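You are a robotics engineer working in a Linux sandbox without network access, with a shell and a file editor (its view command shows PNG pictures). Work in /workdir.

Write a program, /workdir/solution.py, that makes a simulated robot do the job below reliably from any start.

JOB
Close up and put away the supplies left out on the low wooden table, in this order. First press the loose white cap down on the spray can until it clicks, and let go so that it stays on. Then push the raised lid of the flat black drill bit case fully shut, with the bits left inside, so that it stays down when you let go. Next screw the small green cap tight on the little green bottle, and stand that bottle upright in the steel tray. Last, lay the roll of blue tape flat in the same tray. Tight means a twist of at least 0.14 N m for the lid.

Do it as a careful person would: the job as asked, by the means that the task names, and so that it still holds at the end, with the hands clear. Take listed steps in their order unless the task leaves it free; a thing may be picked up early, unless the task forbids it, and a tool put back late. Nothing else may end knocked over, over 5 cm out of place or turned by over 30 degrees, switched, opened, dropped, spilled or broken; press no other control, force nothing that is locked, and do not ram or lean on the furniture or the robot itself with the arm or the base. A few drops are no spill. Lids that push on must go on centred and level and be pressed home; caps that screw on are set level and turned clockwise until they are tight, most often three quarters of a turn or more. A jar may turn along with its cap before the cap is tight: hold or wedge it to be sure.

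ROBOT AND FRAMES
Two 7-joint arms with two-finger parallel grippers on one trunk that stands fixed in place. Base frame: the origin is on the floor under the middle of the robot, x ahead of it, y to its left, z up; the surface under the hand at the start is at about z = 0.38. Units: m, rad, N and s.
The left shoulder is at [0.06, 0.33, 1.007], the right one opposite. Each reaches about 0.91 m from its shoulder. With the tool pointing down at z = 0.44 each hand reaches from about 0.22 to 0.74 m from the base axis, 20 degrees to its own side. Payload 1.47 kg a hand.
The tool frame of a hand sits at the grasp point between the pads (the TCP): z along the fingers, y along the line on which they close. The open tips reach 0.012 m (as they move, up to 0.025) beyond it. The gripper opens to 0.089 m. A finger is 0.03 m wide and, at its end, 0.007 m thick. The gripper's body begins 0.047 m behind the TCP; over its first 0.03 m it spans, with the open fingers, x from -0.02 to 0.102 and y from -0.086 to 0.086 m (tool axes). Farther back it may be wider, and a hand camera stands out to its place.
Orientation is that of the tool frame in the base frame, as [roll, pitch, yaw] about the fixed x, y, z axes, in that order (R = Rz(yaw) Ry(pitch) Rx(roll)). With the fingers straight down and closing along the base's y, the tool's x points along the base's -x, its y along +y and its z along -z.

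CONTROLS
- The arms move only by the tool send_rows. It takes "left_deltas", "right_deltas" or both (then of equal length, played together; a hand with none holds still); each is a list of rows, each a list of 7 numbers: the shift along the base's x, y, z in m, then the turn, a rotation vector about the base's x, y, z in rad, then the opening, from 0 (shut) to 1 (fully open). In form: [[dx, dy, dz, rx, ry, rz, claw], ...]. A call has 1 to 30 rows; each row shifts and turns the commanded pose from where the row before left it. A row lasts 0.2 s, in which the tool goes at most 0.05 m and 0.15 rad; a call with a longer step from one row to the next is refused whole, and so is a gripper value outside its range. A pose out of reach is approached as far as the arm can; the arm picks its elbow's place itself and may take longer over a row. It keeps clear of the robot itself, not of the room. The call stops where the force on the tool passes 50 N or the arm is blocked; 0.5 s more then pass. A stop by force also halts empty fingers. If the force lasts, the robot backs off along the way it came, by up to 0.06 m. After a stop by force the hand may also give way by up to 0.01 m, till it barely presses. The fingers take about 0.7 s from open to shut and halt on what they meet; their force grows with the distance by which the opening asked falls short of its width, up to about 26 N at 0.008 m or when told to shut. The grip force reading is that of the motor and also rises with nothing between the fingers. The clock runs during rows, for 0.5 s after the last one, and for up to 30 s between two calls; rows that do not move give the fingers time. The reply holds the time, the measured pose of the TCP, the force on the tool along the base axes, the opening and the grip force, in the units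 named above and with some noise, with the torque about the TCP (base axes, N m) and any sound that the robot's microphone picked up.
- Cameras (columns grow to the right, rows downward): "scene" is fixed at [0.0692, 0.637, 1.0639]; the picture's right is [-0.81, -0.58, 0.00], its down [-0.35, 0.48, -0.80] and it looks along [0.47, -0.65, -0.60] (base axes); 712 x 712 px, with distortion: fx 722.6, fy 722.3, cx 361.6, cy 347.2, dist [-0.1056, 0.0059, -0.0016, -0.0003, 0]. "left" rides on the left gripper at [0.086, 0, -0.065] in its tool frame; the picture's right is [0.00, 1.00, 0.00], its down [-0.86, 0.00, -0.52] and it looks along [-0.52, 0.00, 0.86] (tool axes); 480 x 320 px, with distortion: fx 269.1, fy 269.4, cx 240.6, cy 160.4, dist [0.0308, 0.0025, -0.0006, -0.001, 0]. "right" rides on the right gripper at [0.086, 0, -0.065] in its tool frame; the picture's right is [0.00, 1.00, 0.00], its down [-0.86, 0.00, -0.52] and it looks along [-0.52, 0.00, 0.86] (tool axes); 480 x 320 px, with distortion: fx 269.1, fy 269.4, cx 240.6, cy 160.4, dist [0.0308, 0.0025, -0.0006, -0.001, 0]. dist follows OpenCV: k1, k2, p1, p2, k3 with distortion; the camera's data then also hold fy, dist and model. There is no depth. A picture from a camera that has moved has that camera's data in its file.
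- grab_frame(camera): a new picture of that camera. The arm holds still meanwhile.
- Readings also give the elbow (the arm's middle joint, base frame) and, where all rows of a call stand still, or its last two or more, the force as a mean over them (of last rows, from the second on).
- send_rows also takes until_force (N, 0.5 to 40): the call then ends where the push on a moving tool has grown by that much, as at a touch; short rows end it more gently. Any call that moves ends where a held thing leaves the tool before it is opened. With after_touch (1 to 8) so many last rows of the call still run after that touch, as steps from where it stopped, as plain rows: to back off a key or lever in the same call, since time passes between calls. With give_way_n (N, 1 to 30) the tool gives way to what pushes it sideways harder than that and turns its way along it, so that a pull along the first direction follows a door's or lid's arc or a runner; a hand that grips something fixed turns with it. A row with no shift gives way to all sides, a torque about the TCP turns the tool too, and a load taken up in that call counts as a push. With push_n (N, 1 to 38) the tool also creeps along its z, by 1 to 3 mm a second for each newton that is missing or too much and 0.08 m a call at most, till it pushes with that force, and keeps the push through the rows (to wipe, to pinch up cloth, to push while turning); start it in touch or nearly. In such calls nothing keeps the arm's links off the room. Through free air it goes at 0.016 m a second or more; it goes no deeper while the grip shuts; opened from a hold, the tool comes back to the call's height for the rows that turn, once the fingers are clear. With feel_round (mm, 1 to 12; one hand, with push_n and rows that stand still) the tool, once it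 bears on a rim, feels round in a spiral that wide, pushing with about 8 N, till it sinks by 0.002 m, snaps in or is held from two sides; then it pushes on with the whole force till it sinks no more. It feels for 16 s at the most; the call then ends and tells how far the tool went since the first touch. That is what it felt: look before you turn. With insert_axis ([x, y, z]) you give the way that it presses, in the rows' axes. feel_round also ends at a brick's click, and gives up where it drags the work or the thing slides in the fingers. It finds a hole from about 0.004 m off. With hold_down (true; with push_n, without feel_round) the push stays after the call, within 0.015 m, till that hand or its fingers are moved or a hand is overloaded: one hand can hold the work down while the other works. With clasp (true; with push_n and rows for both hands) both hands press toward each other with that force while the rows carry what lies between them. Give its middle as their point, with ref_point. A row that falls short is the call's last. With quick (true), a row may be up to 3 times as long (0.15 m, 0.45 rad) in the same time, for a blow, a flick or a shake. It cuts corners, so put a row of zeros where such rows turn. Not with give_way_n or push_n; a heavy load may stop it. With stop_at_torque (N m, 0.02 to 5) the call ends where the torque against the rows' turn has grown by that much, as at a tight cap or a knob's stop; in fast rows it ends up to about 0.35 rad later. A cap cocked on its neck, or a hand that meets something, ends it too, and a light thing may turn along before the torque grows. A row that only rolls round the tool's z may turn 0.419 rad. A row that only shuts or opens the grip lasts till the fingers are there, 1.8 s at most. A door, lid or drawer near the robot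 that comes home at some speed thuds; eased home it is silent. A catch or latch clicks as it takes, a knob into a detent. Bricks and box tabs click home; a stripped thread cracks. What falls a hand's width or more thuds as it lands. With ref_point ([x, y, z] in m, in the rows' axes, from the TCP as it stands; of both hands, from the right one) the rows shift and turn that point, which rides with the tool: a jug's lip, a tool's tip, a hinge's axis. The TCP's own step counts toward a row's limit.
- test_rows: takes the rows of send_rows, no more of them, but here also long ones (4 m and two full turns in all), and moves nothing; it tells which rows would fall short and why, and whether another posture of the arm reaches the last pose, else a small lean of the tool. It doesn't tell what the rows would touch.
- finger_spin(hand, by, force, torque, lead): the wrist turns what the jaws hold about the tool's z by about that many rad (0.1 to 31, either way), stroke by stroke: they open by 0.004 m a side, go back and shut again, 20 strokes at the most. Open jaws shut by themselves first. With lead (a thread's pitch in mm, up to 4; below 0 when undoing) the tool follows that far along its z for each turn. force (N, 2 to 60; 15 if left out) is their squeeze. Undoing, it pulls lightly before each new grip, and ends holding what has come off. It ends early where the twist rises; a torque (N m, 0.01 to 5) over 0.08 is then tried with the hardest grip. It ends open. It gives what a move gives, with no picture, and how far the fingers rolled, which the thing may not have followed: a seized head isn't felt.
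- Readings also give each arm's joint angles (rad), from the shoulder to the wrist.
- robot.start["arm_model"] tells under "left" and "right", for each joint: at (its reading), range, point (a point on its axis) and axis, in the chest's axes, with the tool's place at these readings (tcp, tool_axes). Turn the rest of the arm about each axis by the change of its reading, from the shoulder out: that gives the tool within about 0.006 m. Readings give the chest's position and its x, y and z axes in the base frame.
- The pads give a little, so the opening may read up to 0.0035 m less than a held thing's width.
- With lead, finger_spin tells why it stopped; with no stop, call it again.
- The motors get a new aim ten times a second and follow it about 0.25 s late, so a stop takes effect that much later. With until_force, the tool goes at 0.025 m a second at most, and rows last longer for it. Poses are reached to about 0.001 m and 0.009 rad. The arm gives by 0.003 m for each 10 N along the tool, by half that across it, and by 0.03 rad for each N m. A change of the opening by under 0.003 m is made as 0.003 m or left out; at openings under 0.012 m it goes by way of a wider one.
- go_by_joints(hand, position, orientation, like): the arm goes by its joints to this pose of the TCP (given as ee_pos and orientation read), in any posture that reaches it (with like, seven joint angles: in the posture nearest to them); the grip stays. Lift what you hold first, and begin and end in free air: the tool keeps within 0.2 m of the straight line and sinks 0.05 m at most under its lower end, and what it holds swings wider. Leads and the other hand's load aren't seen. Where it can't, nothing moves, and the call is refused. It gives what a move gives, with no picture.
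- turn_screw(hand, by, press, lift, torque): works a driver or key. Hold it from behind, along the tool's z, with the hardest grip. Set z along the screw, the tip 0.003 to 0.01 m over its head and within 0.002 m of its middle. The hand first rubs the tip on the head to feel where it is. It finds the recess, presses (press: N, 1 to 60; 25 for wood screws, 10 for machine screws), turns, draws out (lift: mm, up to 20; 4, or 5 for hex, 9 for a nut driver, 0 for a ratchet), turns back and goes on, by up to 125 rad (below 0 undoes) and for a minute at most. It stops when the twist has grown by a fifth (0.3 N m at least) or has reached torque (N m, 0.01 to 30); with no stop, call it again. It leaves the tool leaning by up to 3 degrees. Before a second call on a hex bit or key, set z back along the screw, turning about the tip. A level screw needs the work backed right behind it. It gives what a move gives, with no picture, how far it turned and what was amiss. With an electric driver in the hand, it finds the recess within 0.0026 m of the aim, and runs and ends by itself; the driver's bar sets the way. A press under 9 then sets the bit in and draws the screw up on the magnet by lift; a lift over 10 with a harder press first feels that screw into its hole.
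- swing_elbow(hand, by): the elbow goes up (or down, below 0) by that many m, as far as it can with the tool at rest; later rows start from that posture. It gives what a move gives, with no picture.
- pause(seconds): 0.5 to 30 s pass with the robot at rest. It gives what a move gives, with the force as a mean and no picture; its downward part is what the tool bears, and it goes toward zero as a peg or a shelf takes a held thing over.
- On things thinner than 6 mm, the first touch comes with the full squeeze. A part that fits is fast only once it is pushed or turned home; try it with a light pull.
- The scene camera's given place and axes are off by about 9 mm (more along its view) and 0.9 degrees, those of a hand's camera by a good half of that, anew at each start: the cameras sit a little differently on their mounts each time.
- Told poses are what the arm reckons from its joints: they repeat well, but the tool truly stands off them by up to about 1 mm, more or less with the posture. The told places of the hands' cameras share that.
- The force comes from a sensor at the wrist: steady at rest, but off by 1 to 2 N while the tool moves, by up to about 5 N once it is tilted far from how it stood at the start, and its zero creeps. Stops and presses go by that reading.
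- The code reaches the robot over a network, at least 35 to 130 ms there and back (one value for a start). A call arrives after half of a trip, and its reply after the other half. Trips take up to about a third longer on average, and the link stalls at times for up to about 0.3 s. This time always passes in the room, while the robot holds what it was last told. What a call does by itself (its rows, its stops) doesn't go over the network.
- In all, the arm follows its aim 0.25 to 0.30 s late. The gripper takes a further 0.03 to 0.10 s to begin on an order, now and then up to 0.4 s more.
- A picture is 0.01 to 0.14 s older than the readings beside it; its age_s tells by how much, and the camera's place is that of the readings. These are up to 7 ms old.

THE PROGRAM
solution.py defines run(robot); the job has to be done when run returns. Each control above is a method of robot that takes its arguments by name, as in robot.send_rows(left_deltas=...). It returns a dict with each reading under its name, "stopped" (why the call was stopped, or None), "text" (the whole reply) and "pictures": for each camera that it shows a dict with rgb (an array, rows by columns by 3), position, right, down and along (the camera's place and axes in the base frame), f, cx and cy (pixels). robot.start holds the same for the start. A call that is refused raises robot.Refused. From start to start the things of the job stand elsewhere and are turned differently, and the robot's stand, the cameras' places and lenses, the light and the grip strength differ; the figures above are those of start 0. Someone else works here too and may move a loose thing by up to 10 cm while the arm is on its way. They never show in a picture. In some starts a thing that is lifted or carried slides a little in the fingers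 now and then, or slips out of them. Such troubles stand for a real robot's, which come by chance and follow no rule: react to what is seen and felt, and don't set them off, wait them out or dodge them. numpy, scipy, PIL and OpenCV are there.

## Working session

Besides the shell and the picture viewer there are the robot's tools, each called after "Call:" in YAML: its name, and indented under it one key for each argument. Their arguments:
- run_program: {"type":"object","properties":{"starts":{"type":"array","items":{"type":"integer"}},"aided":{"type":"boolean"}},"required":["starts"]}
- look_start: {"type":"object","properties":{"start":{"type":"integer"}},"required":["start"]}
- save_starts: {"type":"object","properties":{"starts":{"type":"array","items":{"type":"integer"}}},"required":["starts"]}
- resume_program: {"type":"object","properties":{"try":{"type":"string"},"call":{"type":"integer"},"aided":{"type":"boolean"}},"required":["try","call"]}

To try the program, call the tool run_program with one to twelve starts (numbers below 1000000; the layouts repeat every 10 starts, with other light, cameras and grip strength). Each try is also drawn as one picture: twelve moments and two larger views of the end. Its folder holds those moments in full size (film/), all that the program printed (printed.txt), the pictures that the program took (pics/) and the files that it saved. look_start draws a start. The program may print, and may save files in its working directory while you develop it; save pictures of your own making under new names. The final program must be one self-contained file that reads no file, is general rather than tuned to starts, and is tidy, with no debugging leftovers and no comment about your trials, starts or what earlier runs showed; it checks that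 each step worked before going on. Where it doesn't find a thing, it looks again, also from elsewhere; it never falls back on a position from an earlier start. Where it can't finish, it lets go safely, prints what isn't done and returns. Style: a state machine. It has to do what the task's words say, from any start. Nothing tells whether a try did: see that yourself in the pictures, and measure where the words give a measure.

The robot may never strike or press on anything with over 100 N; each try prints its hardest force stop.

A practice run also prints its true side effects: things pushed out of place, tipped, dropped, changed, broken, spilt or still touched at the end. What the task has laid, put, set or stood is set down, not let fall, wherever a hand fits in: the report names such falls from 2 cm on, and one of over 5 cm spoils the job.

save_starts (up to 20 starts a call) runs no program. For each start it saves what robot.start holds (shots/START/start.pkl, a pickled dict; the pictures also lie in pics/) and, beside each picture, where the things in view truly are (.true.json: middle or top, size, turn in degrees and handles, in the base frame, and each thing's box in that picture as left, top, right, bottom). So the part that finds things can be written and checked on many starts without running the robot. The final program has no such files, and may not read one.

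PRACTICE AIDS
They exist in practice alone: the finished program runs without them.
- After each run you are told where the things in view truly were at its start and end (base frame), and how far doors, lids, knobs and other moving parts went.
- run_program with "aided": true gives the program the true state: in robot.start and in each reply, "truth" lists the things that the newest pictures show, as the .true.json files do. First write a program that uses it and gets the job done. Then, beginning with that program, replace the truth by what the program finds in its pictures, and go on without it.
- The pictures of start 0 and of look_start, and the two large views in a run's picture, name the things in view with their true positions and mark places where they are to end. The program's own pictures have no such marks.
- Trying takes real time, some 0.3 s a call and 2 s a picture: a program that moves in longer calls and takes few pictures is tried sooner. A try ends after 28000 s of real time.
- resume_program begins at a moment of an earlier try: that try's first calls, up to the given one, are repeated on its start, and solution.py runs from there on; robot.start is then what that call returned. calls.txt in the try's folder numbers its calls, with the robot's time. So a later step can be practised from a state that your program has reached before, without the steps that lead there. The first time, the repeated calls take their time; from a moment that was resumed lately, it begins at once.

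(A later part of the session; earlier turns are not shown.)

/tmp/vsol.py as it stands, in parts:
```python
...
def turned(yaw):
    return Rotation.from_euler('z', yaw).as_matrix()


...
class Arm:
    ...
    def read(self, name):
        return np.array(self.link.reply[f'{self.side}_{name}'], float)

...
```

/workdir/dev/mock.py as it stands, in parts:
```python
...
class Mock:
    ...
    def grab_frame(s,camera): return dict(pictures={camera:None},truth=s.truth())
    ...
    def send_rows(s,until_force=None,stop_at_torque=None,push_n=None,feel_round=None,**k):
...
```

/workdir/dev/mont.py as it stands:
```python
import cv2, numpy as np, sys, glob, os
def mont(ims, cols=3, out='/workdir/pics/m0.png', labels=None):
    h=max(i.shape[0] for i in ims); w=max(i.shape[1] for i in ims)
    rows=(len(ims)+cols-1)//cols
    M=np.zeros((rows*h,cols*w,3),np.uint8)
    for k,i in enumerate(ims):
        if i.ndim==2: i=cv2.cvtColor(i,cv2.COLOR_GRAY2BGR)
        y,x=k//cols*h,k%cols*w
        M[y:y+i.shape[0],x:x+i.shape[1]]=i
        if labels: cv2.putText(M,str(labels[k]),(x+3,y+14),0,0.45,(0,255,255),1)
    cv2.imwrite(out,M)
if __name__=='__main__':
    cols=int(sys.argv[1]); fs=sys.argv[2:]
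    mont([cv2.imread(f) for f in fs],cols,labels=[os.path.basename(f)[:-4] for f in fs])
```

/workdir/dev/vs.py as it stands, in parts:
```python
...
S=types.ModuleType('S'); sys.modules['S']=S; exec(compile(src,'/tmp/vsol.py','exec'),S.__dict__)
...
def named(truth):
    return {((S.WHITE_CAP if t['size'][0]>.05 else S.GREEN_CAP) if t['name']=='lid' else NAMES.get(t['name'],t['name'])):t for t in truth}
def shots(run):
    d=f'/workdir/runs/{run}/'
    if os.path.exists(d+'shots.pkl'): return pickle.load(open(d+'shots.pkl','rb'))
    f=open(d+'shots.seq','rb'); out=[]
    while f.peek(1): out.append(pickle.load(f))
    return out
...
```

```bash
cd /workdir; cat > solution.py <<'E'
import numpy as np
def run(robot):
    def see(tag,r=None):
        g=robot.grab_frame(camera='left')
        print(tag, r and (r['time'],r['left_opening'],r['left_contact_force']), [(t['name'][:5],t['centre'],t.get('tilt'),t.get('yaw')) for t in g['truth'] if t['name'] in('empty oil bottle','parts tray') or t['name']=='lid' and t['size'][0]<.04])
    see('start',robot.start)
    r=robot.send_rows(left_deltas=[[0,0,0,0,0,0,0.06/0.0888]]); see('open',r)
    for k in range(8):
        r=robot.pause(seconds=0.5); see('wait',r)
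E
```

```text
(no output)
```

Call:
resume_program:
  try: "027_start46"
  call: 225
  aided: true

```text
start 46: the program ran to its end; ended at 327 s after 19 calls; force stops 0; side effects: none; picture: runs/029_start46/film.png
truly, at the start (base frame, m): spray can middle [0.498, -0.139, 0.469], turned 89.0 degrees; drill bit case lid middle [0.545, 0.01, 0.428], turned to 100.0 degrees (shut 0.0, open 120.0); empty oil bottle middle [0.685, 0.08, 0.444], turned 95.0 degrees; bolt dish top [0.29, -0.02, 0.384], turned -91.0 degrees; insulating tape middle [0.419, 0.006, 0.389], turned -74.0 degrees; drill bit case middle [0.51, 0.01, 0.39], turned -90.0 degrees; drill bit middle [0.524, 0.01, 0.387], turned -90.0 degrees; lid middle [0.28, -0.17, 0.406], turned -90.0 degrees; drill bit middle [0.51, 0.015, 0.387], turned -90.0 degrees; drill bit middle [0.496, 0.02, 0.387], turned -90.0 degrees; box bolt middle [0.331, -0.03, 0.39], turned -126.0 degrees; lid middle [0.57, 0.25, 0.388], turned -90.0 degrees; job sheet middle [0.556, 0.136, 0.381], its own corners [[0.511, 0.214, 0.38], [0.466, 0.119, 0.381], [0.6, 0.057, 0.38], [0.645, 0.152, 0.38]], 100% lying open; box bolt middle [0.332, 0.02, 0.39], turned -126.0 degrees; parts tray middle [0.29, -0.02, 0.392], turned -91.0 degrees
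truly, at the end (base frame, m): spray can middle [0.498, -0.138, 0.469], turned 89.0 degrees; drill bit case lid middle [0.511, 0.009, 0.403], turned to -0.0 degrees (shut 0.0, open 120.0); empty oil bottle middle [0.287, 0.027, 0.448], turned 121.0 degrees; bolt dish top [0.29, -0.02, 0.384], turned -91.0 degrees; insulating tape middle [0.419, 0.006, 0.389], turned -74.0 degrees; lid middle [0.288, 0.027, 0.508], turned -153.0 degrees; box bolt middle [0.332, 0.02, 0.39], turned -126.0 degrees; parts tray middle [0.29, -0.02, 0.392], turned -91.0 degrees; box bolt middle [0.331, -0.03, 0.39], turned -126.0 degrees; drill bit case middle [0.511, 0.009, 0.39], turned -90.0 degrees; lid middle [0.498, -0.138, 0.553], turned -90.0 degrees; job sheet middle [0.555, 0.136, 0.381], its own corners [[0.51, 0.215, 0.38], [0.466, 0.12, 0.381], [0.601, 0.058, 0.38], [0.645, 0.153, 0.38]], 100% lying open
truly, parts that move: drill bit case lid turns from 0 (shut) to 120 (open) degrees: 100 at the start, -0 to 100 on the way, -0 at the end
start (315.8, 0.0276, [-0.3, 0.3, 1.8]) [('empty', [0.291, 0.024, 0.448], 0, 121.0), ('lid', [0.291, 0.024, 0.508], 0, -153.0), ('parts', [0.29, -0.02, 0.392], 0, -91.0)]
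open (317.2, 0.0604, [-0.1, 0.1, 0.2]) [('empty', [0.287, 0.027, 0.448], 0, 121.0), ('lid', [0.288, 0.027, 0.508], 0, -153.0), ('parts', [0.29, -0.02, 0.392], 0, -91.0)]
wait (318.4, 0.0604, [0.0, 0.0, 0.1]) [('empty', [0.287, 0.027, 0.448], 0, 121.0), ('lid', [0.288, 0.027, 0.508], 0, -153.0), ('parts', [0.29, -0.02, 0.392], 0, -91.0)]
wait (319.7, 0.0604, [-0.1, 0.1, 0.0]) [('empty', [0.287, 0.027, 0.448], 0, 121.0), ('lid', [0.288, 0.027, 0.508], 0, -153.0), ('parts', [0.29, -0.02, 0.392], 0, -91.0)]
wait (320.9, 0.0604, [-0.1, -0.1, 0.0]) [('empty', [0.287, 0.027, 0.448], 0, 121.0), ('lid', [0.288, 0.027, 0.508], 0, -153.0), ('parts', [0.29, -0.02, 0.392], 0, -91.0)]
wait (322.2, 0.0604, [0.0, 0.0, 0.1]) [('empty', [0.287, 0.027, 0.448], 0, 121.0), ('lid', [0.288, 0.027, 0.508], 0, -153.0), ('parts', [0.29, -0.02, 0.392], 0, -91.0)]
wait (323.4, 0.0604, [-0.1, 0.0, 0.0]) [('empty', [0.287, 0.027, 0.448], 0, 121.0), ('lid', [0.288, 0.027, 0.508], 0, -153.0), ('parts', [0.29, -0.02, 0.392], 0, -91.0)]
wait (324.6, 0.0604, [-0.1, -0.1, 0.1]) [('empty', [0.287, 0.027, 0.448], 0, 121.0), ('lid', [0.288, 0.027, 0.508], 0, -153.0), ('parts', [0.29, -0.02, 0.392], 0, -91.0)]
wait (325.9, 0.0604, [0.0, 0.1, 0.0]) [('empty', [0.287, 0.027, 0.448], 0, 121.0), ('lid', [0.288, 0.027, 0.508], 0, -153.0), ('parts', [0.29, -0.02, 0.392], 0, -91.0)]
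wait (327.1, 0.0604, [-0.1, 0.0, 0.1]) [('empty', [0.287, 0.027, 0.448], 0, 121.0), ('lid', [0.288, 0.027, 0.508], 0, -153.0), ('parts', [0.29, -0.02, 0.392], 0, -91.0)]
```

```bash
cd /workdir/dev; cat > t18.py <<'E'
from vs import *
import re
for d in sorted(glob.glob('/workdir/runs/02[567]_start*')):
    run=os.path.basename(d); sh=shots(run); L=open(d+'/log.txt').read().split('\n'); out=[]; st=''
    for i,l in enumerate(L):
        if l and l[0]!=' ': st=l
        if 'lowered True' in l and st in('stage bottle','stow bottle'):
            m=re.match(r'\s+(\w) (\S+) \[(.*?)\] yaw (\S+) tilt (\S+) F \[(.*?)\]',[x for x in L[:i] if re.match(r'\s+[lr] \d',x)][-1])
            k=[int(x.split()[1]) for x in L[i:i+8] if x.strip().startswith('look')]
            k0=[int(x.split()[1]) for x in L[:i] if x.strip().startswith('look')][-1]
            if not k: continue
            a=named(sh[k0]['truth']).get(S.BOTTLE); b=named(sh[k[0]]['truth']).get(S.BOTTLE)
            if not(a and b): continue
            p=np.array(eval(m[3])); R=S.turned(float(m[4])); sft=p-sh[k0]['pose'][0]
            dlt=(np.array(b['centre'])-a['centre']-sft)@R
            out.append(f"{st[:4]} {m[1]} tilt {m[5]} d {np.round(dlt[:2]*1000).astype(int)} F {np.round(np.array(eval(m[6]))@R,1)} t{a['tilt']}")
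    print(run,' | '.join(out))
E
python3 t18.py 2>&1 | head -40
```

```text
025_start40 stag l tilt 0.15 d [-1  0] F [-0.1  0.4  0.9] t0 | stow l tilt 0.00 d [1 1] F [0.8 0.3 1.1] t0
025_start41 stag l tilt 0.45 d [-3  1] F [-0.2  0.4  1.1] t1 | stow l tilt 0.01 d [ 1 -7] F [0.6 0.  0.6] t0
025_start42 stag l tilt 0.15 d [0 1] F [-0.2  0.2  0. ] t0 | stow r tilt 0.00 d [1 0] F [0.  0.3 0.1] t1
025_start44 stag l tilt 0.01 d [-2  0] F [0.  0.  0.3] t1 | stow l tilt 0.00 d [0 0] F [-0.2 -0.2  0.3] t0
025_start45 stag l tilt 0.00 d [0 0] F [-0.2  0.1  0.3] t0 | stow l tilt 0.15 d [-2  1] F [ 0.1 -0.4 -0.5] t1
025_start47 stag l tilt 0.30 d [-2  0] F [-0.1  0.3  0.3] t1 | stow r tilt 0.01 d [0 0] F [ 0.  -0.3  1. ] t0
025_start48 stag r tilt 0.30 d [-1 -1] F [ 0.8 -0.6  0.5] t1 | stow r tilt 0.00 d [0 0] F [-0.4 -0.   0.2] t0
025_start49 stag l tilt 0.15 d [-2  0] F [ 0.1 -0.3  0.4] t1 | stow l tilt 0.15 d [ 0 -1] F [ 0.  -0.2  1. ] t0
026_start43 stag l tilt 0.15 d [-1  0] F [-0.3 -0.   0.7] t0 | stow r tilt 0.01 d [2 8] F [0.1 0.  1.2] t0
026_start46 stag l tilt 0.15 d [-1  1] F [-0.1  0.   0.8] t1
026_start50 stag l tilt 0.15 d [0 0] F [-0.1  0.2  0.1] t0 | stow l tilt 0.00 d [-1  0] F [0.1 0.2 0.8] t0
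026_start51 stag l tilt 0.45 d [-1  1] F [ 0.1 -0.2  0.6] t0 | stow l tilt 0.00 d [0 1] F [-0.4  0.   0.9] t1
026_start52 stag l tilt 0.15 d [-2  0] F [-0.2  0.   0.4] t1 | stow r tilt 0.01 d [-1  6] F [ 0.1 -0.1  1.2] t1
026_start53 stag l tilt 0.15 d [-1  0] F [-0.7 -0.3  0.3] t1
026_start54 stag l tilt 0.01 d [-2  0] F [ 0.1 -0.3  0.8] t0 | stow l tilt 0.00 d [-1 -8] F [ 0.1 -0.3  0.8] t0
026_start55 stag l tilt 0.00 d [-1  0] F [-0.2  0.4  0.8] t0 | stow r tilt 0.01 d [0 0] F [-0.1 -0.1  0.6] t0
026_start56 stag l tilt 0.15 d [-2  1] F [ 0.1 -0.2  0.2] t0 | stow l tilt 0.00 d [1 1] F [-0.2  0.6  0.7] t1
026_start57 stag l tilt 0.30 d [-1  0] F [-0.1 -0.1  0.1] t1 | stow r tilt 0.01 d [0 0] F [-0.4  0.3  1.3] t0
026_start58 stag r tilt 0.30 d [-1 -1] F [ 0.2 -0.8 -0.7] t0 | stow r tilt 0.00 d [ 0 -1] F [ 1.  -0.8  0.8] t0
026_start59 stag l tilt 0.15 d [-2  1] F [-0.2  0.2  1.2] t0 | stow l tilt 0.15 d [ 0 -1] F [ 0.6 -0.2  1.1] t0
027_start46 stag l tilt 0.15 d [-2  0] F [-0.5 -0.2  1. ] t1 | stow l tilt 0.00 d [-50 -64] F [-0.   0.4  1.8] t0
027_start52 stag l tilt 0.15 d [-2  0] F [-0.1  0.   0.7] t1 | stow r tilt 0.00 d [ 1 -8] F [ 0.3 -0.2  0.8] t0
027_start53 stag l tilt 0.15 d [-1  0] F [-0.7 -0.4  1.4] t0 | stow r tilt 0.00 d [-1 -1] F [-0.3 -0.9  0.4] t0
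027_start60 stag l tilt 0.15 d [0 0] F [ 0.3 -0.1  0.8] t0 | stow r tilt 0.01 d [0 1] F [-0.3  0.5  0.9] t0
027_start61 stag l tilt 0.45 d [-2  0] F [0.4 0.1 0.6] t1 | stow r tilt 0.00 d [0 7] F [-0.2  0.1  1.2] t0
027_start62 stag l tilt 0.15 d [-2  0] F [-0.2  0.3  0.6] t1 | stow r tilt 0.00 d [0 0] F [0.1 0.1 0.9] t0
027_start63 stag l tilt 0.15 d [-2  1] F [ 0.  -0.1  1.3] t0 | stow r tilt 0.00 d [  2 -18] F [-0.8 -0.9  1. ] t1
027_start64 stag l tilt 0.15 d [-2  0] F [-0.2 -0.1  1.1] t1 | stow r tilt 0.01 d [0 6] F [-0.   0.4  0.9] t1
027_start65 stag l tilt 0.01 d [-1  0] F [-0.4 -0.6  1.1] t0 | stow l tilt 0.01 d [ 0 -6] F [ 0.  -0.2  1.8] t0
027_start67 stag l tilt 0.45 d [-2 -2] F [0.3 0.4 0.8] t0 | stow r tilt 0.01 d [-1  0] F [ 0.4 -0.   0.9] t0
027_start68 stag r tilt 0.30 d [ 0 -2] F [ 0.8  0.3 -0.2] t0 | stow r tilt 0.01 d [ 0 -5] F [-0.2 -0.2  1.9] t0
027_start69 stag l tilt 0.15 d [-2  0] F [-0.5  0.2  1.1] t0 | stow r tilt 0.15 d [0 0] F [-0.5  0.2  1.4] t0
```

```bash
cd /workdir; grep -n " 30[0-3]\.[0-9] s" runs/027_start46/calls.txt; cat > solution.py <<'E'
import numpy as np
from scipy.spatial.transform import Rotation as Rot
def run(robot):
    rng=np.random.default_rng(0); r=robot.start
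    def bottle():
        g=robot.grab_frame(camera='left'); t=[t for t in g['truth'] if t['name']=='empty oil bottle'][0]; return np.array(t['centre']),t['tilt'],t['yaw']
    def mv(d,w,yaw=0,n=1,**k): return robot.send_rows(left_deltas=[[*(np.array(d)/n),0,0,yaw/n,w/0.0888]]*n,**k)
    b,_,by=bottle(); off=np.array(r['left_ee_pos'])-b; sign=1
    for h in (.138,.143,.133,.128):
        out=[]
        for k in range(7):
            sign=-sign
            r=mv(np.append(b[:2],.38+h)-r['left_ee_pos'],.06,sign*rng.uniform(.05,.25),2)
            r=mv([0,0,0],0); w=r['left_opening']
            r=mv([0,0,.008],0)
            r=mv([0,0,-.015],0,n=3,until_force=3.0); p=np.array(r['left_ee_pos']); A=Rot.from_euler('xyz',r['left_orientation']).as_matrix()
            r=mv([0,0,0],.06)
            b,t,by=bottle(); out.append((np.round((b-p)@A*1000)[:2].tolist(),t,w))
            if t>20: print(h,out); return
        print(h,out)
E
```

```text
211:211 300.8 s send_rows
212:212 302.2 s send_rows
213:213 302.4 s grab_frame
214:214 303.7 s send_rows
215:215 303.8 s grab_frame
```

Call:
resume_program:
  try: "027_start46"
  call: 211
  aided: true

```text
start 46: the program ran to its end; ended at 472 s after 169 calls; force stops 0; side effects: none; picture: runs/030_start46/film.png
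truly, at the start (base frame, m): spray can middle [0.498, -0.139, 0.469], turned 89.0 degrees; drill bit case lid middle [0.545, 0.01, 0.428], turned to 100.0 degrees (shut 0.0, open 120.0); empty oil bottle middle [0.685, 0.08, 0.444], turned 95.0 degrees; bolt dish top [0.29, -0.02, 0.384], turned -91.0 degrees; insulating tape middle [0.419, 0.006, 0.389], turned -74.0 degrees; drill bit case middle [0.51, 0.01, 0.39], turned -90.0 degrees; drill bit middle [0.524, 0.01, 0.387], turned -90.0 degrees; lid middle [0.28, -0.17, 0.406], turned -90.0 degrees; drill bit middle [0.51, 0.015, 0.387], turned -90.0 degrees; drill bit middle [0.496, 0.02, 0.387], turned -90.0 degrees; box bolt middle [0.331, -0.03, 0.39], turned -126.0 degrees; lid middle [0.57, 0.25, 0.388], turned -90.0 degrees; job sheet middle [0.556, 0.136, 0.381], its own corners [[0.511, 0.214, 0.38], [0.466, 0.119, 0.381], [0.6, 0.057, 0.38], [0.645, 0.152, 0.38]], 100% lying open; box bolt middle [0.332, 0.02, 0.39], turned -126.0 degrees; parts tray middle [0.29, -0.02, 0.392], turned -91.0 degrees
truly, at the end (base frame, m): spray can middle [0.498, -0.138, 0.469], turned 89.0 degrees; drill bit case lid middle [0.511, 0.009, 0.403], turned to -0.0 degrees (shut 0.0, open 120.0); empty oil bottle middle [0.569, 0.052, 0.444], turned 96.0 degrees; bolt dish top [0.29, -0.02, 0.384], turned -91.0 degrees; insulating tape middle [0.419, 0.006, 0.389], turned -74.0 degrees; lid middle [0.569, 0.052, 0.504], turned -177.0 degrees; drill bit case middle [0.511, 0.009, 0.39], turned -90.0 degrees; job sheet middle [0.555, 0.136, 0.381], its own corners [[0.51, 0.215, 0.38], [0.466, 0.12, 0.381], [0.601, 0.058, 0.38], [0.645, 0.153, 0.38]], 100% lying open; lid middle [0.498, -0.138, 0.553], turned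 -90.0 degrees; box bolt middle [0.332, 0.02, 0.39], turned -126.0 degrees; box bolt middle [0.331, -0.03, 0.39], turned -126.0 degrees; parts tray middle [0.29, -0.02, 0.392], turned -91.0 degrees
truly, parts that move: drill bit case lid turns from 0 (shut) to 120 (open) degrees: 100 at the start, -0 to 100 on the way, -0 at the end
0.138 [([0.0, -1.0], 0, 0.0272), ([0.0, -1.0], 0, 0.0276), ([1.0, 0.0], 0, 0.0272), ([-1.0, -0.0], 0, 0.0276), ([0.0, 1.0], 0, 0.0272), ([2.0, -0.0], 0, 0.0276), ([-0.0, -0.0], 0, 0.0272)]
0.143 [([1.0, -1.0], 0, 0.0276), ([-0.0, -0.0], 0, 0.0272), ([0.0, -1.0], 0, 0.0276), ([1.0, -1.0], 0, 0.0272), ([1.0, -0.0], 0, 0.0276), ([1.0, 1.0], 0, 0.0272), ([1.0, -1.0], 0, 0.0272)]
0.133 [([-0.0, 0.0], 0, 0.0272), ([0.0, -1.0], 0, 0.0272), ([0.0, -0.0], 0, 0.0272), ([-0.0, 2.0], 0, 0.0272), ([-0.0, -1.0], 0, 0.0272), ([1.0, -1.0], 0, 0.0272), ([1.0, 1.0], 0, 0.0272)]
0.128 [([-0.0, 1.0], 0, 0.0276), ([3.0, 1.0], 0, 0.0281), ([1.0, 0.0], 0, 0.0276), ([2.0, 0.0], 0, 0.0281), ([1.0, 1.0], 0, 0.0281), ([1.0, -1.0], 0, 0.0284), ([1.0, -0.0], 0, 0.0276)]
```

```bash
cd /workdir; cat > solution.py <<'E'
import numpy as np
from scipy.spatial.transform import Rotation as Rot
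def run(robot):
    rng=np.random.default_rng(0); r=robot.start
    def bottle():
        g=robot.grab_frame(camera='left'); t=[t for t in g['truth'] if t['name']=='empty oil bottle'][0]; return np.array(t['centre']),t['tilt'],t['yaw']
    def mv(d,w,yaw=0,n=1,**k): return robot.send_rows(left_deltas=[[*(np.array(d)/n),0,0,yaw/n,w/0.0888]]*n,**k)
    sign=1
    for name,spot,back in (('end',(.291,.024),0),('middle',(.285,-.02),0),('end, eased',(.291,.024),.001)):
        out=[]
        for k in range(9):
            sign=-sign
            r=mv([0,0,.008],0)
            r=mv(np.append(np.array(spot)-r['left_ee_pos'][:2],0),0,sign*rng.uniform(.05,.25),2)
            r=mv([0,0,-.015],0,n=3,until_force=3.0); F=r['left_contact_force'][2]
            if back: r=mv([0,0,back],0)
            p=np.array(r['left_ee_pos']); A=Rot.from_euler('xyz',r['left_orientation']).as_matrix()
            r=mv([0,0,0],.06)
            b,t,by=bottle(); out.append((np.round((b-p)@A*1000)[:2].astype(int).tolist(),t,F))
            if t>20: print(name,out); return
            r=mv(np.append(b[:2],.384+.138)-r['left_ee_pos'],.06)
            r=mv([0,0,0],0)
        print(name,out)
E
```

```text
(no output)
```

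Call:
resume_program:
  try: "027_start46"
  call: 225
  aided: true

```text
start 46: the program ran to its end; ended at 507 s after 198 calls; force stops 0; side effects: green bottle/cap is still touched; picture: runs/031_start46/film.png
truly, at the start (base frame, m): spray can middle [0.498, -0.139, 0.469], turned 89.0 degrees; drill bit case lid middle [0.545, 0.01, 0.428], turned to 100.0 degrees (shut 0.0, open 120.0); empty oil bottle middle [0.685, 0.08, 0.444], turned 95.0 degrees; bolt dish top [0.29, -0.02, 0.384], turned -91.0 degrees; insulating tape middle [0.419, 0.006, 0.389], turned -74.0 degrees; drill bit case middle [0.51, 0.01, 0.39], turned -90.0 degrees; drill bit middle [0.524, 0.01, 0.387], turned -90.0 degrees; lid middle [0.28, -0.17, 0.406], turned -90.0 degrees; drill bit middle [0.51, 0.015, 0.387], turned -90.0 degrees; drill bit middle [0.496, 0.02, 0.387], turned -90.0 degrees; box bolt middle [0.331, -0.03, 0.39], turned -126.0 degrees; lid middle [0.57, 0.25, 0.388], turned -90.0 degrees; job sheet middle [0.556, 0.136, 0.381], its own corners [[0.511, 0.214, 0.38], [0.466, 0.119, 0.381], [0.6, 0.057, 0.38], [0.645, 0.152, 0.38]], 100% lying open; box bolt middle [0.332, 0.02, 0.39], turned -126.0 degrees; parts tray middle [0.29, -0.02, 0.392], turned -91.0 degrees
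truly, at the end (base frame, m): spray can middle [0.498, -0.138, 0.469], turned 89.0 degrees; drill bit case lid middle [0.511, 0.009, 0.403], turned to -0.0 degrees (shut 0.0, open 120.0); empty oil bottle middle [0.292, 0.012, 0.448], turned 79.0 degrees; bolt dish top [0.29, -0.02, 0.384], turned -91.0 degrees; insulating tape middle [0.419, 0.006, 0.389], turned -74.0 degrees; lid middle [0.292, 0.012, 0.508], turned 166.0 degrees; box bolt middle [0.332, 0.019, 0.39], turned -126.0 degrees; parts tray middle [0.29, -0.02, 0.392], turned -91.0 degrees; box bolt middle [0.331, -0.03, 0.39], turned -126.0 degrees; lid middle [0.498, -0.138, 0.553], turned -90.0 degrees; drill bit case middle [0.511, 0.009, 0.39], turned -90.0 degrees; job sheet middle [0.555, 0.136, 0.381], its own corners [[0.51, 0.215, 0.38], [0.466, 0.12, 0.381], [0.601, 0.058, 0.38], [0.645, 0.153, 0.38]], 100% lying open
truly, parts that move: drill bit case lid turns from 0 (shut) to 120 (open) degrees: 100 at the start, -0 to 100 on the way, -0 at the end
end [([1, 3], 0, 1.6), ([0, 0], 0, 1.6), ([1, 0], 0, 1.1), ([0, 0], 0, 1.5), ([0, 0], 0, 1.3), ([1, -16], 0, 1.6), ([0, 1], 0, 1.2), ([-1, 0], 0, 1.7), ([1, -1], 0, 0.9)]
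middle [([1, 1], 0, 1.1), ([-1, 0], 0, 1.0), ([0, 0], 0, 1.0), ([1, 0], 0, 1.6), ([-1, 1], 0, 1.4), ([1, 0], 0, 1.4), ([1, -1], 0, 1.1), ([1, -1], 0, 1.3), ([-1, 0], 0, 1.8)]
end, eased [([0, -1], 0, 1.3), ([0, -4], 0, 1.0), ([1, -1], 0, 1.4), ([1, 0], 0, 2.0), ([0, 0], 0, 1.3), ([-1, 0], 0, 1.9), ([1, -1], 0, 0.8), ([0, -1], 0, 1.3), ([0, -12], 0, 1.2)]
```

```bash
cd /workdir/dev; ls ../runs/028_start46/pics | head -30; python3 - <<'E'
import cv2,glob
from mont import mont
fs=sorted(glob.glob('/workdir/runs/028_start46/pics/*left.png'))[-6:]
mont([cv2.resize(cv2.imread(f)[90:320,130:350],None,fx=2.6,fy=2.6,interpolation=cv2.INTER_CUBIC) for f in fs],3,labels=[f[-16:] for f in fs])
E
```

```text
256_left.json
256_left.png
258_left.json
258_left.png
260_left.json
260_left.png
263_left.json
263_left.png
265_left.json
265_left.png
267_left.json
267_left.png
```

View /workdir/pics/m0.png

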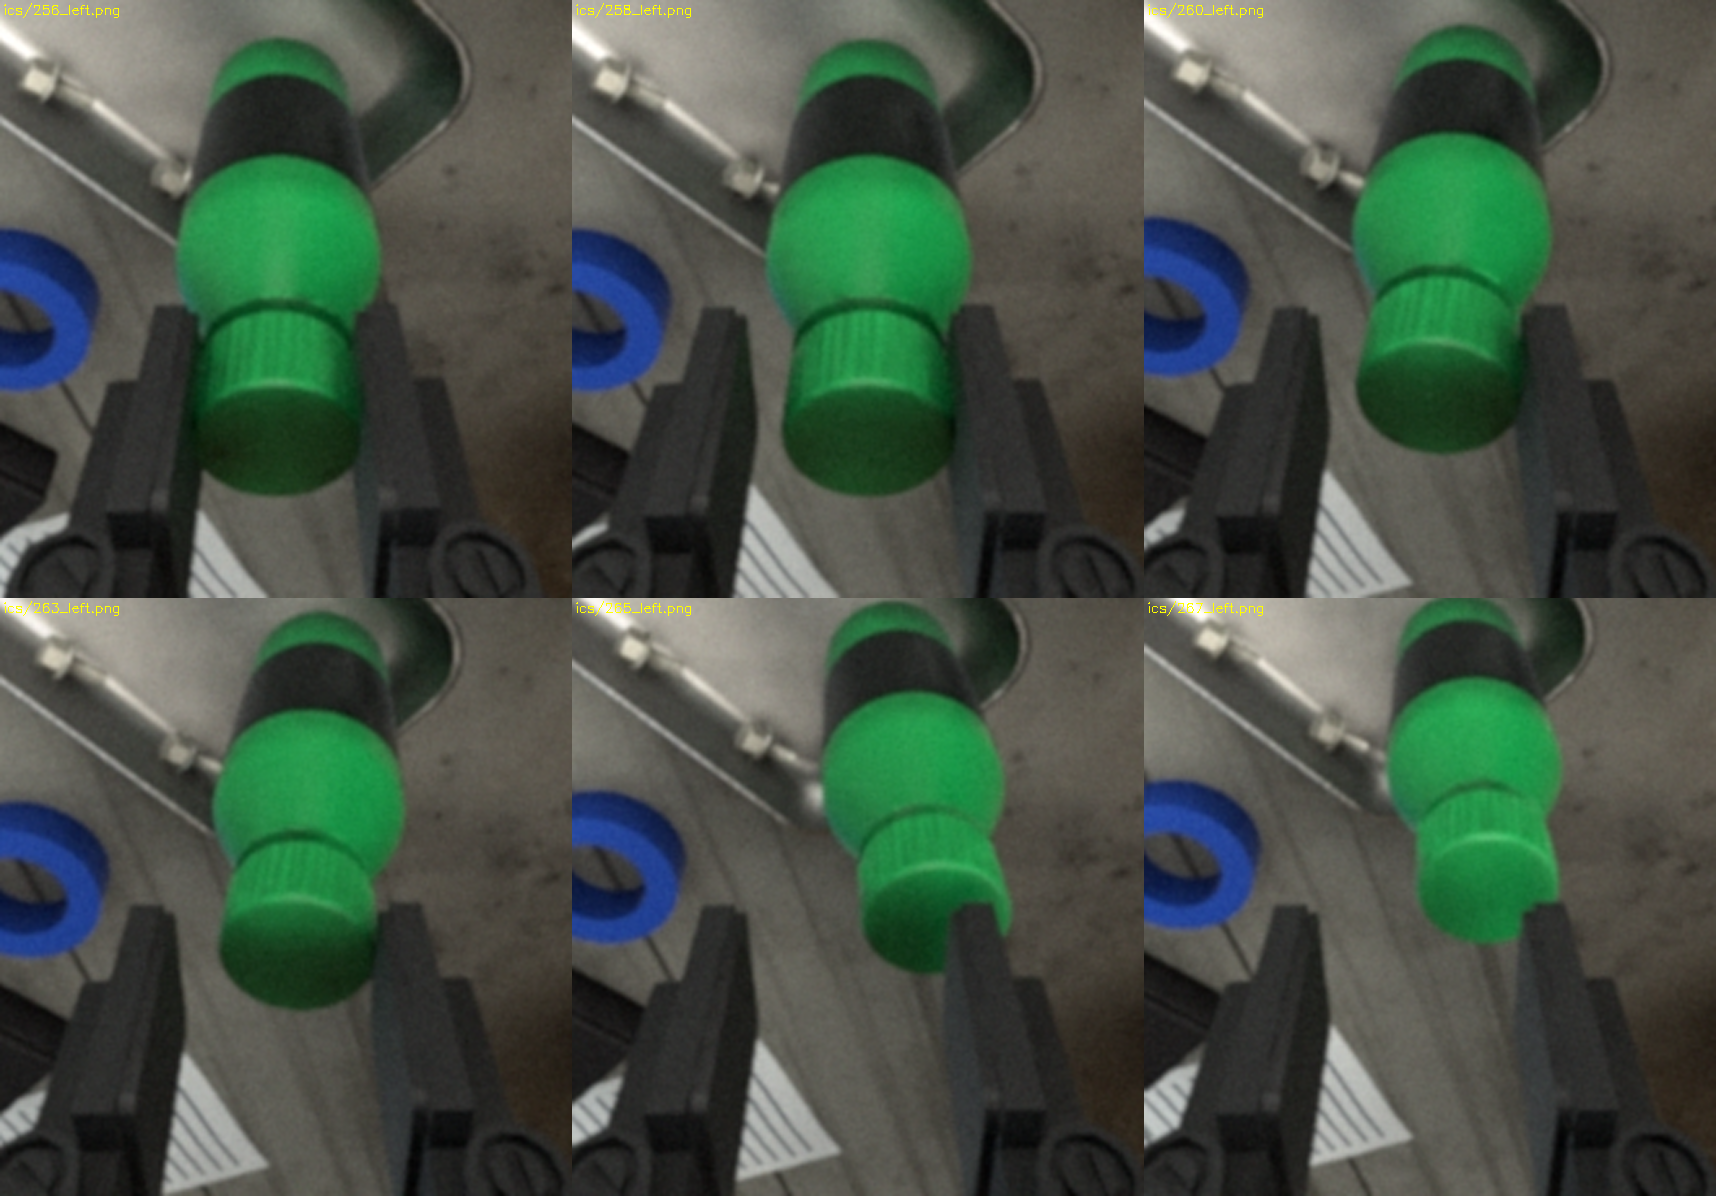

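```bash
cd /workdir; cat > solution.py <<'E'
import numpy as np
from scipy.spatial.transform import Rotation as Rot
def run(robot):
    rng=np.random.default_rng(0); r=robot.start
    def bottle(r):
        g=r if r.get('truth') else robot.grab_frame(camera='left')
        t=[t for t in g['truth'] if t['name']=='empty oil bottle'][0]; return np.array(t['centre']),t['tilt']
    def mv(d,w,yaw=0,n=1,**k): return robot.send_rows(left_deltas=[[*(np.array(d)/n),0,0,yaw/n,w/0.0888]]*n,**k)
    sign=1; robot.grab_frame(camera='left'); print('truth' in mv([0,0,0],0))
    for name,spot in (('base',(.291,.024)),('middle',(.285,-.02)),('float',(.291,.024)),('steps',(.291,.024))):
        out=[]
        for k in range(22):
            sign=-sign
            r=mv([0,0,.008],0)
            r=mv(np.append(np.array(spot)-r['left_ee_pos'][:2],0),0,sign*rng.uniform(.05,.25),2)
            r=mv([0,0,-.015],0,n=3,until_force=3.0)
            if name=='float': r=mv([0,0,.0025],0)
            F=r['left_contact_force'][2]
            p=np.array(r['left_ee_pos']); A=Rot.from_euler('xyz',r['left_orientation']).as_matrix()
            if name=='steps':
                for w in (.0262,.0293,.0324): r=mv([0,0,0],w)
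            r=mv([0,0,0],.08)
            b,t=bottle(r); d=np.round((b-p)@A*1000)[:2].astype(int); out.append(f'{d[0]},{d[1]}'+(f' F{F}' if abs(d).max()>2 or k<2 else ''))
            if t>20: print(name,out,'fell'); return
            r=mv(np.append(b[:2],.384+.138)-r['left_ee_pos'],.08)
            r=mv([0,0,0],0)
        print(name,' | '.join(out))
E
```

```text
(no output)
```

Call:
resume_program:
  try: "027_start46"
  call: 225
  aided: true

```text
start 46: the program ran to its end; ended at 1029 s after 618 calls; force stops 0; side effects: green bottle/cap is still touched; picture: runs/032_start46/film.png
truly, at the start (base frame, m): spray can middle [0.498, -0.139, 0.469], turned 89.0 degrees; drill bit case lid middle [0.545, 0.01, 0.428], turned to 100.0 degrees (shut 0.0, open 120.0); empty oil bottle middle [0.685, 0.08, 0.444], turned 95.0 degrees; bolt dish top [0.29, -0.02, 0.384], turned -91.0 degrees; insulating tape middle [0.419, 0.006, 0.389], turned -74.0 degrees; drill bit case middle [0.51, 0.01, 0.39], turned -90.0 degrees; drill bit middle [0.524, 0.01, 0.387], turned -90.0 degrees; lid middle [0.28, -0.17, 0.406], turned -90.0 degrees; drill bit middle [0.51, 0.015, 0.387], turned -90.0 degrees; drill bit middle [0.496, 0.02, 0.387], turned -90.0 degrees; box bolt middle [0.331, -0.03, 0.39], turned -126.0 degrees; lid middle [0.57, 0.25, 0.388], turned -90.0 degrees; job sheet middle [0.556, 0.136, 0.381], its own corners [[0.511, 0.214, 0.38], [0.466, 0.119, 0.381], [0.6, 0.057, 0.38], [0.645, 0.152, 0.38]], 100% lying open; box bolt middle [0.332, 0.02, 0.39], turned -126.0 degrees; parts tray middle [0.29, -0.02, 0.392], turned -91.0 degrees
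truly, at the end (base frame, m): spray can middle [0.498, -0.138, 0.469], turned 89.0 degrees; drill bit case lid middle [0.511, 0.009, 0.403], turned to -0.0 degrees (shut 0.0, open 120.0); empty oil bottle middle [0.29, 0.022, 0.448], turned 110.0 degrees; bolt dish top [0.29, -0.021, 0.384], turned -91.0 degrees; insulating tape middle [0.419, 0.006, 0.389], turned -74.0 degrees; lid middle [0.29, 0.022, 0.508], turned -164.0 degrees; box bolt middle [0.332, 0.019, 0.39], turned -126.0 degrees; parts tray middle [0.29, -0.021, 0.392], turned -91.0 degrees; box bolt middle [0.331, -0.031, 0.39], turned -126.0 degrees; drill bit case middle [0.511, 0.009, 0.39], turned -90.0 degrees; lid middle [0.498, -0.138, 0.553], turned -90.0 degrees; job sheet middle [0.555, 0.136, 0.381], its own corners [[0.51, 0.215, 0.38], [0.466, 0.12, 0.381], [0.601, 0.058, 0.38], [0.645, 0.153, 0.38]], 100% lying open
truly, parts that move: drill bit case lid turns from 0 (shut) to 120 (open) degrees: 100 at the start, -0 to 100 on the way, -0 at the end
True
base 1,2 F1.9 | 19,19 F1.7 | -2,1 | 0,0 | 1,0 | 1,0 | 0,-1 | 1,0 | 0,0 | -1,0 | 1,0 | 1,-1 | 1,-1 | 1,0 | -1,0 | 1,0 | 0,-1 | 0,1 | 1,-1 | 0,0 | 0,0 | 0,0
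middle 0,-1 F1.4 | 0,-1 F1.5 | 0,-1 | 0,0 | 0,0 | 0,1 | 0,-1 | 1,0 | 1,0 | 0,0 | 1,0 | -1,0 | 0,-1 | 1,0 | 0,0 | 2,0 | 0,0 | 0,-2 | 0,0 | 1,0 | -1,0 | 0,-1
float 0,-1 F0.0 | 0,-1 F-0.2 | 0,-19 F-0.1 | 1,0 | 1,-1 | 0,0 | 0,-1 | 0,5 F0.0 | 0,-6 F0.0 | -1,0 | 1,-10 F0.0 | 0,-1 | 0,0 | 1,-2 | 1,-26 F-0.1 | -1,-3 F0.0 | 1,-21 F0.0 | 1,3 F-0.1 | 1,-1 | 0,0 | 2,-17 F0.0 | 1,0
steps 0,-1 F1.5 | 0,0 F1.4 | 1,0 | 1,0 | 0,3 F1.3 | 0,1 | 0,-1 | 0,0 | 0,3 F2.0 | 1,0 | 1,0 | 0,0 | 0,-1 | 1,0 | 0,-1 | 1,0 | 0,-1 | 0,-1 | 0,0 | 0,-1 | 0,-1 | 2,0
```

```bash
cd /workdir; awk '/^stow bottle/{f=1} f&&/lowered/{print p; exit} /^    [lr] [0-9]/{p=$0}' runs/027_start63/log.txt | cut -c1-100; T=$(awk '/^stow bottle/{f=1} f&&/lowered/{print p; exit} /^    [lr] [0-9]/{p=$2}' runs/027_start63/log.txt); grep " $T s" runs/027_start63/calls.txt; cat > solution.py <<'E'
import numpy as np
from scipy.spatial.transform import Rotation as Rot
def run(robot):
    rng=np.random.default_rng(0); r=robot.start; H='right'
    def bottle(r):
        t=[t for t in r['truth'] if t['name']=='empty oil bottle'][0]; return np.array(t['centre']),t['tilt']
    def mv(d,w,yaw=0,n=1,**k): return robot.send_rows(**{H+'_deltas':[[*(np.array(d)/n),0,0,yaw/n,w/0.0888]]*n},**k)
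    sign=1; spot=np.array(r[H+'_ee_pos'][:2]); robot.grab_frame(camera=H)
    for name,N in (('steps',50),('wide',30),('narrow',20)):
        out=[]
        for k in range(N):
            sign=-sign
            r=mv([0,0,.008],0)
            r=mv(np.append(spot-r[H+'_ee_pos'][:2],0),0,sign*rng.uniform(.05,.25),2)
            r=mv([0,0,-.015],0,n=3,until_force=3.0)
            F=r[H+'_contact_force'][2]; w0=r[H+'_opening']
            p=np.array(r[H+'_ee_pos']); A=Rot.from_euler('xyz',r[H+'_orientation']).as_matrix()
            if name=='steps':
                for w in (.0015,.005): r=mv([0,0,0],w0+w)
            w=w0+.007 if name=='narrow' else .0888
            r=mv([0,0,0],w); r=mv([0,0,.04],w)
            b,t=bottle(r); d=np.round((b-p)@A*1000)[:2].astype(int); out.append(f'{d[0]},{d[1]} t{t} F{F}' if abs(d).max()>2 else '.')
            if t>20: print(name,out,'fell'); return
            r=mv([0,0,0],.0888); b,t=bottle(r)
            r=mv(np.append(b[:2],.384+.138)-r[H+'_ee_pos'],.0888,n=2)
            r=mv([0,0,0],0)
        print(name,' '.join(out))
E
```

```text
    r 319.3 [0.3948, -0.0431, 0.5225] yaw -0.01 tilt 0.00 F [-0.8, -0.9, 1.0] Tz 0.0 o 0.0272 q [0.6
229 319.3 s send_rows
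```

Call:
resume_program:
  try: "027_start63"
  call: 229
  aided: true

```text
start 63: the program ran to its end; ended at 1347 s after 901 calls; force stops 0; side effects: green bottle/cap is still touched; picture: runs/033_start63/film.png
truly, at the start (base frame, m): spray can middle [0.337, -0.251, 0.469], turned 43.0 degrees; drill bit case lid middle [0.545, 0.11, 0.428], turned to 100.0 degrees (shut 0.0, open 120.0); empty oil bottle middle [0.709, 0.258, 0.444], turned 143.0 degrees; bolt dish top [0.417, -0.084, 0.384], turned -74.0 degrees; insulating tape middle [0.43, 0.22, 0.389], turned -90.0 degrees; job sheet middle [0.556, 0.235, 0.381], its own corners [[0.511, 0.314, 0.38], [0.466, 0.219, 0.381], [0.601, 0.157, 0.38], [0.645, 0.252, 0.38]], 100% lying open; lid middle [0.57, 0.35, 0.388], turned -90.0 degrees; drill bit middle [0.496, 0.12, 0.387], turned -90.0 degrees; drill bit middle [0.51, 0.115, 0.387], turned -90.0 degrees; drill bit middle [0.524, 0.11, 0.387], turned -90.0 degrees; drill bit case middle [0.51, 0.11, 0.39], turned -90.0 degrees; box bolt middle [0.459, -0.082, 0.39], turned -109.0 degrees; parts tray middle [0.417, -0.084, 0.392], turned -74.0 degrees; box bolt middle [0.445, -0.034, 0.39], turned -109.0 degrees; lid middle [0.28, -0.07, 0.406], turned -90.0 degrees
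truly, at the end (base frame, m): spray can middle [0.337, -0.25, 0.469], turned 43.0 degrees; drill bit case lid middle [0.511, 0.109, 0.403], turned to -0.0 degrees (shut 0.0, open 120.0); empty oil bottle middle [0.394, -0.042, 0.448], turned 173.0 degrees; bolt dish top [0.418, -0.083, 0.384], turned -74.0 degrees; insulating tape middle [0.43, 0.22, 0.389], turned -90.0 degrees; lid middle [0.394, -0.042, 0.508], turned -134.0 degrees; box bolt middle [0.446, -0.033, 0.39], turned -109.0 degrees; parts tray middle [0.418, -0.083, 0.392], turned -74.0 degrees; box bolt middle [0.46, -0.081, 0.39], turned -109.0 degrees; lid middle [0.337, -0.25, 0.553], turned -89.0 degrees; drill bit case middle [0.512, 0.109, 0.39], turned -90.0 degrees; drill bit middle [0.498, 0.119, 0.387], turned -90.0 degrees; drill bit middle [0.512, 0.114, 0.387], turned -90.0 degrees; drill bit middle [0.526, 0.109, 0.387], turned -90.0 degrees; job sheet middle [0.556, 0.235, 0.381], its own corners [[0.511, 0.314, 0.38], [0.466, 0.219, 0.381], [0.601, 0.157, 0.38], [0.645, 0.252, 0.38]], 100% lying open
truly, parts that move: drill bit case lid turns from 0 (shut) to 120 (open) degrees: 100 at the start, -0 to 100 on the way, -0 at the end
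steps -1,-10 t0 F1.0 . . . . . -1,6 t0 F0.9 . . 2,4 t0 F0.9 -2,6 t0 F0.9 . . -2,6 t0 F0.9 . . 0,7 t0 F0.2 . . . -7,13 t0 F0.3 -2,8 t0 F0.5 . . . . . . . . -1,6 t0 F0.8 . . . . . . . . . . . -2,3 t0 F0.1 . . . . . 0,7 t0 F0.5 .
wide . . . . . . . -2,10 t0 F0.9 . -5,11 t0 F0.3 . . . . . . . . . . . -5,8 t0 F0.6 . . -2,-31 t0 F0.5 . . . . .
narrow 0,7 t0 F1.1 . . . . . . . . . . . . -1,8 t1 F0.6 . . . . 0,5 t0 F0.6 .
```

```bash
cd /workdir; cat > solution.py <<'E'
import numpy as np
from scipy.spatial.transform import Rotation as Rot
def run(robot):
    rng=np.random.default_rng(0); r=robot.start; H='right'
    def bottle(r):
        t=[t for t in r['truth'] if t['name']=='empty oil bottle'][0]; return np.array(t['centre']),t['tilt']
    def mv(d,w,yaw=0,n=1,**k): return robot.send_rows(**{H+'_deltas':[[*(np.array(d)/n),0,0,yaw/n,w/0.0888]]*n},**k)
    sign=1; end=np.array(r[H+'_ee_pos'][:2]); mid=np.array([.41,-.084]); robot.grab_frame(camera=H)
    r=mv([0,0,0],.0888); b,t=bottle(r)
    for name,h,spot in (('end',.138,end),('mid',.138,mid),('end',.144,end),('end',.131,end),('end',.098,end)):
        out=[]
        for k in range(20):
            sign=-sign
            r=mv(np.append(b[:2],.384+h)-r[H+'_ee_pos'],.0888,n=2)
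            r=mv([0,0,0],0)
            r=mv([0,0,.008],0)
            r=mv(np.append(spot-r[H+'_ee_pos'][:2],0),0,sign*rng.uniform(.05,.25),2)
            r=mv([0,0,-.015],0,n=3,until_force=3.0)
            r=mv([0,0,.001],0)
            F=r[H+'_contact_force'][2]; w0=r[H+'_opening']
            p=np.array(r[H+'_ee_pos']); A=Rot.from_euler('xyz',r[H+'_orientation']).as_matrix()
            r=mv([0,0,0],.0888)
            b,t=bottle(r); d=np.round((b-p)@A*1000)[:2].astype(int); out.append(f'{d[0]},{d[1]}t{t}' if abs(d).max()>2 else '.')
            if t>20: print(name,out,'fell'); return
        print(name,h,w0,' '.join(out))
E
```

```text
(no output)
```

Call:
resume_program:
  try: "027_start63"
  call: 229
  aided: true

```text
start 63: the program ran to its end; ended at 1126 s after 702 calls; force stops 0; side effects: none; picture: runs/034_start63/film.png
truly, at the start (base frame, m): spray can middle [0.337, -0.251, 0.469], turned 43.0 degrees; drill bit case lid middle [0.545, 0.11, 0.428], turned to 100.0 degrees (shut 0.0, open 120.0); empty oil bottle middle [0.709, 0.258, 0.444], turned 143.0 degrees; bolt dish top [0.417, -0.084, 0.384], turned -74.0 degrees; insulating tape middle [0.43, 0.22, 0.389], turned -90.0 degrees; job sheet middle [0.556, 0.235, 0.381], its own corners [[0.511, 0.314, 0.38], [0.466, 0.219, 0.381], [0.601, 0.157, 0.38], [0.645, 0.252, 0.38]], 100% lying open; lid middle [0.57, 0.35, 0.388], turned -90.0 degrees; drill bit middle [0.496, 0.12, 0.387], turned -90.0 degrees; drill bit middle [0.51, 0.115, 0.387], turned -90.0 degrees; drill bit middle [0.524, 0.11, 0.387], turned -90.0 degrees; drill bit case middle [0.51, 0.11, 0.39], turned -90.0 degrees; box bolt middle [0.459, -0.082, 0.39], turned -109.0 degrees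; parts tray middle [0.417, -0.084, 0.392], turned -74.0 degrees; box bolt middle [0.445, -0.034, 0.39], turned -109.0 degrees; lid middle [0.28, -0.07, 0.406], turned -90.0 degrees
truly, at the end (base frame, m): spray can middle [0.337, -0.25, 0.469], turned 43.0 degrees; drill bit case lid middle [0.511, 0.109, 0.403], turned to -0.0 degrees (shut 0.0, open 120.0); empty oil bottle middle [0.395, -0.043, 0.448], turned -175.0 degrees; bolt dish top [0.418, -0.083, 0.384], turned -74.0 degrees; insulating tape middle [0.43, 0.22, 0.389], turned -90.0 degrees; lid middle [0.395, -0.043, 0.508], turned -121.0 degrees; box bolt middle [0.446, -0.033, 0.39], turned -110.0 degrees; parts tray middle [0.418, -0.083, 0.392], turned -74.0 degrees; box bolt middle [0.46, -0.081, 0.39], turned -109.0 degrees; drill bit case middle [0.512, 0.109, 0.39], turned -90.0 degrees; lid middle [0.337, -0.25, 0.553], turned -89.0 degrees; job sheet middle [0.556, 0.235, 0.381], its own corners [[0.511, 0.314, 0.38], [0.466, 0.219, 0.381], [0.601, 0.157, 0.38], [0.645, 0.252, 0.38]], 100% lying open
truly, parts that move: drill bit case lid turns from 0 (shut) to 120 (open) degrees: 100 at the start, -0 to 100 on the way, -0 at the end
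end 0.138 0.0272 . . . . -4,-34t3 -2,-6t0 . . . . . . . . 1,4t0 . . . -4,9t0 2,4t0
mid 0.138 0.0269 . . . 0,32t1 0,3t0 . . -2,7t0 . . . . . . . 1,-14t0 . . . 0,29t0
end 0.144 0.0272 . . . . . . . . . . . . . . . . . . . .
end 0.131 0.0269 . . . . . . . . . . . . . . . . . . . .
end 0.098 0.0423 . . . . . . . . . . . . . . . . . . . .
```

```bash
cd /workdir; sed -i "s/for name,h,spot in .*/for name,h,spot in [('end',h,end) for h in (.130,.132,.134,.136,.140,.142)]:/; s/range(20)/range(18)/" solution.py
```

```text
(no output)
```

Call:
resume_program:
  try: "027_start63"
  call: 229
  aided: true

```text
start 63: the program ran to its end; ended at 1185 s after 758 calls; force stops 0; side effects: none; picture: runs/035_start63/film.png
truly, at the start (base frame, m): spray can middle [0.337, -0.251, 0.469], turned 43.0 degrees; drill bit case lid middle [0.545, 0.11, 0.428], turned to 100.0 degrees (shut 0.0, open 120.0); empty oil bottle middle [0.709, 0.258, 0.444], turned 143.0 degrees; bolt dish top [0.417, -0.084, 0.384], turned -74.0 degrees; insulating tape middle [0.43, 0.22, 0.389], turned -90.0 degrees; job sheet middle [0.556, 0.235, 0.381], its own corners [[0.511, 0.314, 0.38], [0.466, 0.219, 0.381], [0.601, 0.157, 0.38], [0.645, 0.252, 0.38]], 100% lying open; lid middle [0.57, 0.35, 0.388], turned -90.0 degrees; drill bit middle [0.496, 0.12, 0.387], turned -90.0 degrees; drill bit middle [0.51, 0.115, 0.387], turned -90.0 degrees; drill bit middle [0.524, 0.11, 0.387], turned -90.0 degrees; drill bit case middle [0.51, 0.11, 0.39], turned -90.0 degrees; box bolt middle [0.459, -0.082, 0.39], turned -109.0 degrees; parts tray middle [0.417, -0.084, 0.392], turned -74.0 degrees; box bolt middle [0.445, -0.034, 0.39], turned -109.0 degrees;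 lid middle [0.28, -0.07, 0.406], turned -90.0 degrees
truly, at the end (base frame, m): spray can middle [0.337, -0.25, 0.469], turned 43.0 degrees; drill bit case lid middle [0.511, 0.109, 0.403], turned to -0.0 degrees (shut 0.0, open 120.0); empty oil bottle middle [0.395, -0.043, 0.448], turned -180.0 degrees; bolt dish top [0.418, -0.083, 0.384], turned -74.0 degrees; insulating tape middle [0.43, 0.22, 0.389], turned -90.0 degrees; lid middle [0.395, -0.043, 0.508], turned -126.0 degrees; box bolt middle [0.446, -0.033, 0.39], turned -109.0 degrees; parts tray middle [0.418, -0.083, 0.392], turned -74.0 degrees; box bolt middle [0.46, -0.081, 0.39], turned -109.0 degrees; lid middle [0.337, -0.25, 0.553], turned -89.0 degrees; drill bit case middle [0.512, 0.109, 0.39], turned -90.0 degrees; job sheet middle [0.556, 0.235, 0.381], its own corners [[0.511, 0.314, 0.38], [0.466, 0.219, 0.381], [0.601, 0.157, 0.38], [0.645, 0.252, 0.38]], 100% lying open
truly, parts that move: drill bit case lid turns from 0 (shut) to 120 (open) degrees: 100 at the start, -0 to 100 on the way, -0 at the end
end 0.13 0.0272 . . . . . . . . . . . . . . . . . .
end 0.132 0.0269 . . . . . . . . . . . . . . . . . .
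end 0.134 0.0269 . . . . . . . . . . . . . . . . . .
end 0.136 0.0269 . . . . . . . . . . . . . . . . . .
end 0.14 0.0269 . . . . . . . . . . . . . . . . . .
end 0.142 0.0269 . . . . . . . . . . . . . . . . . .
```

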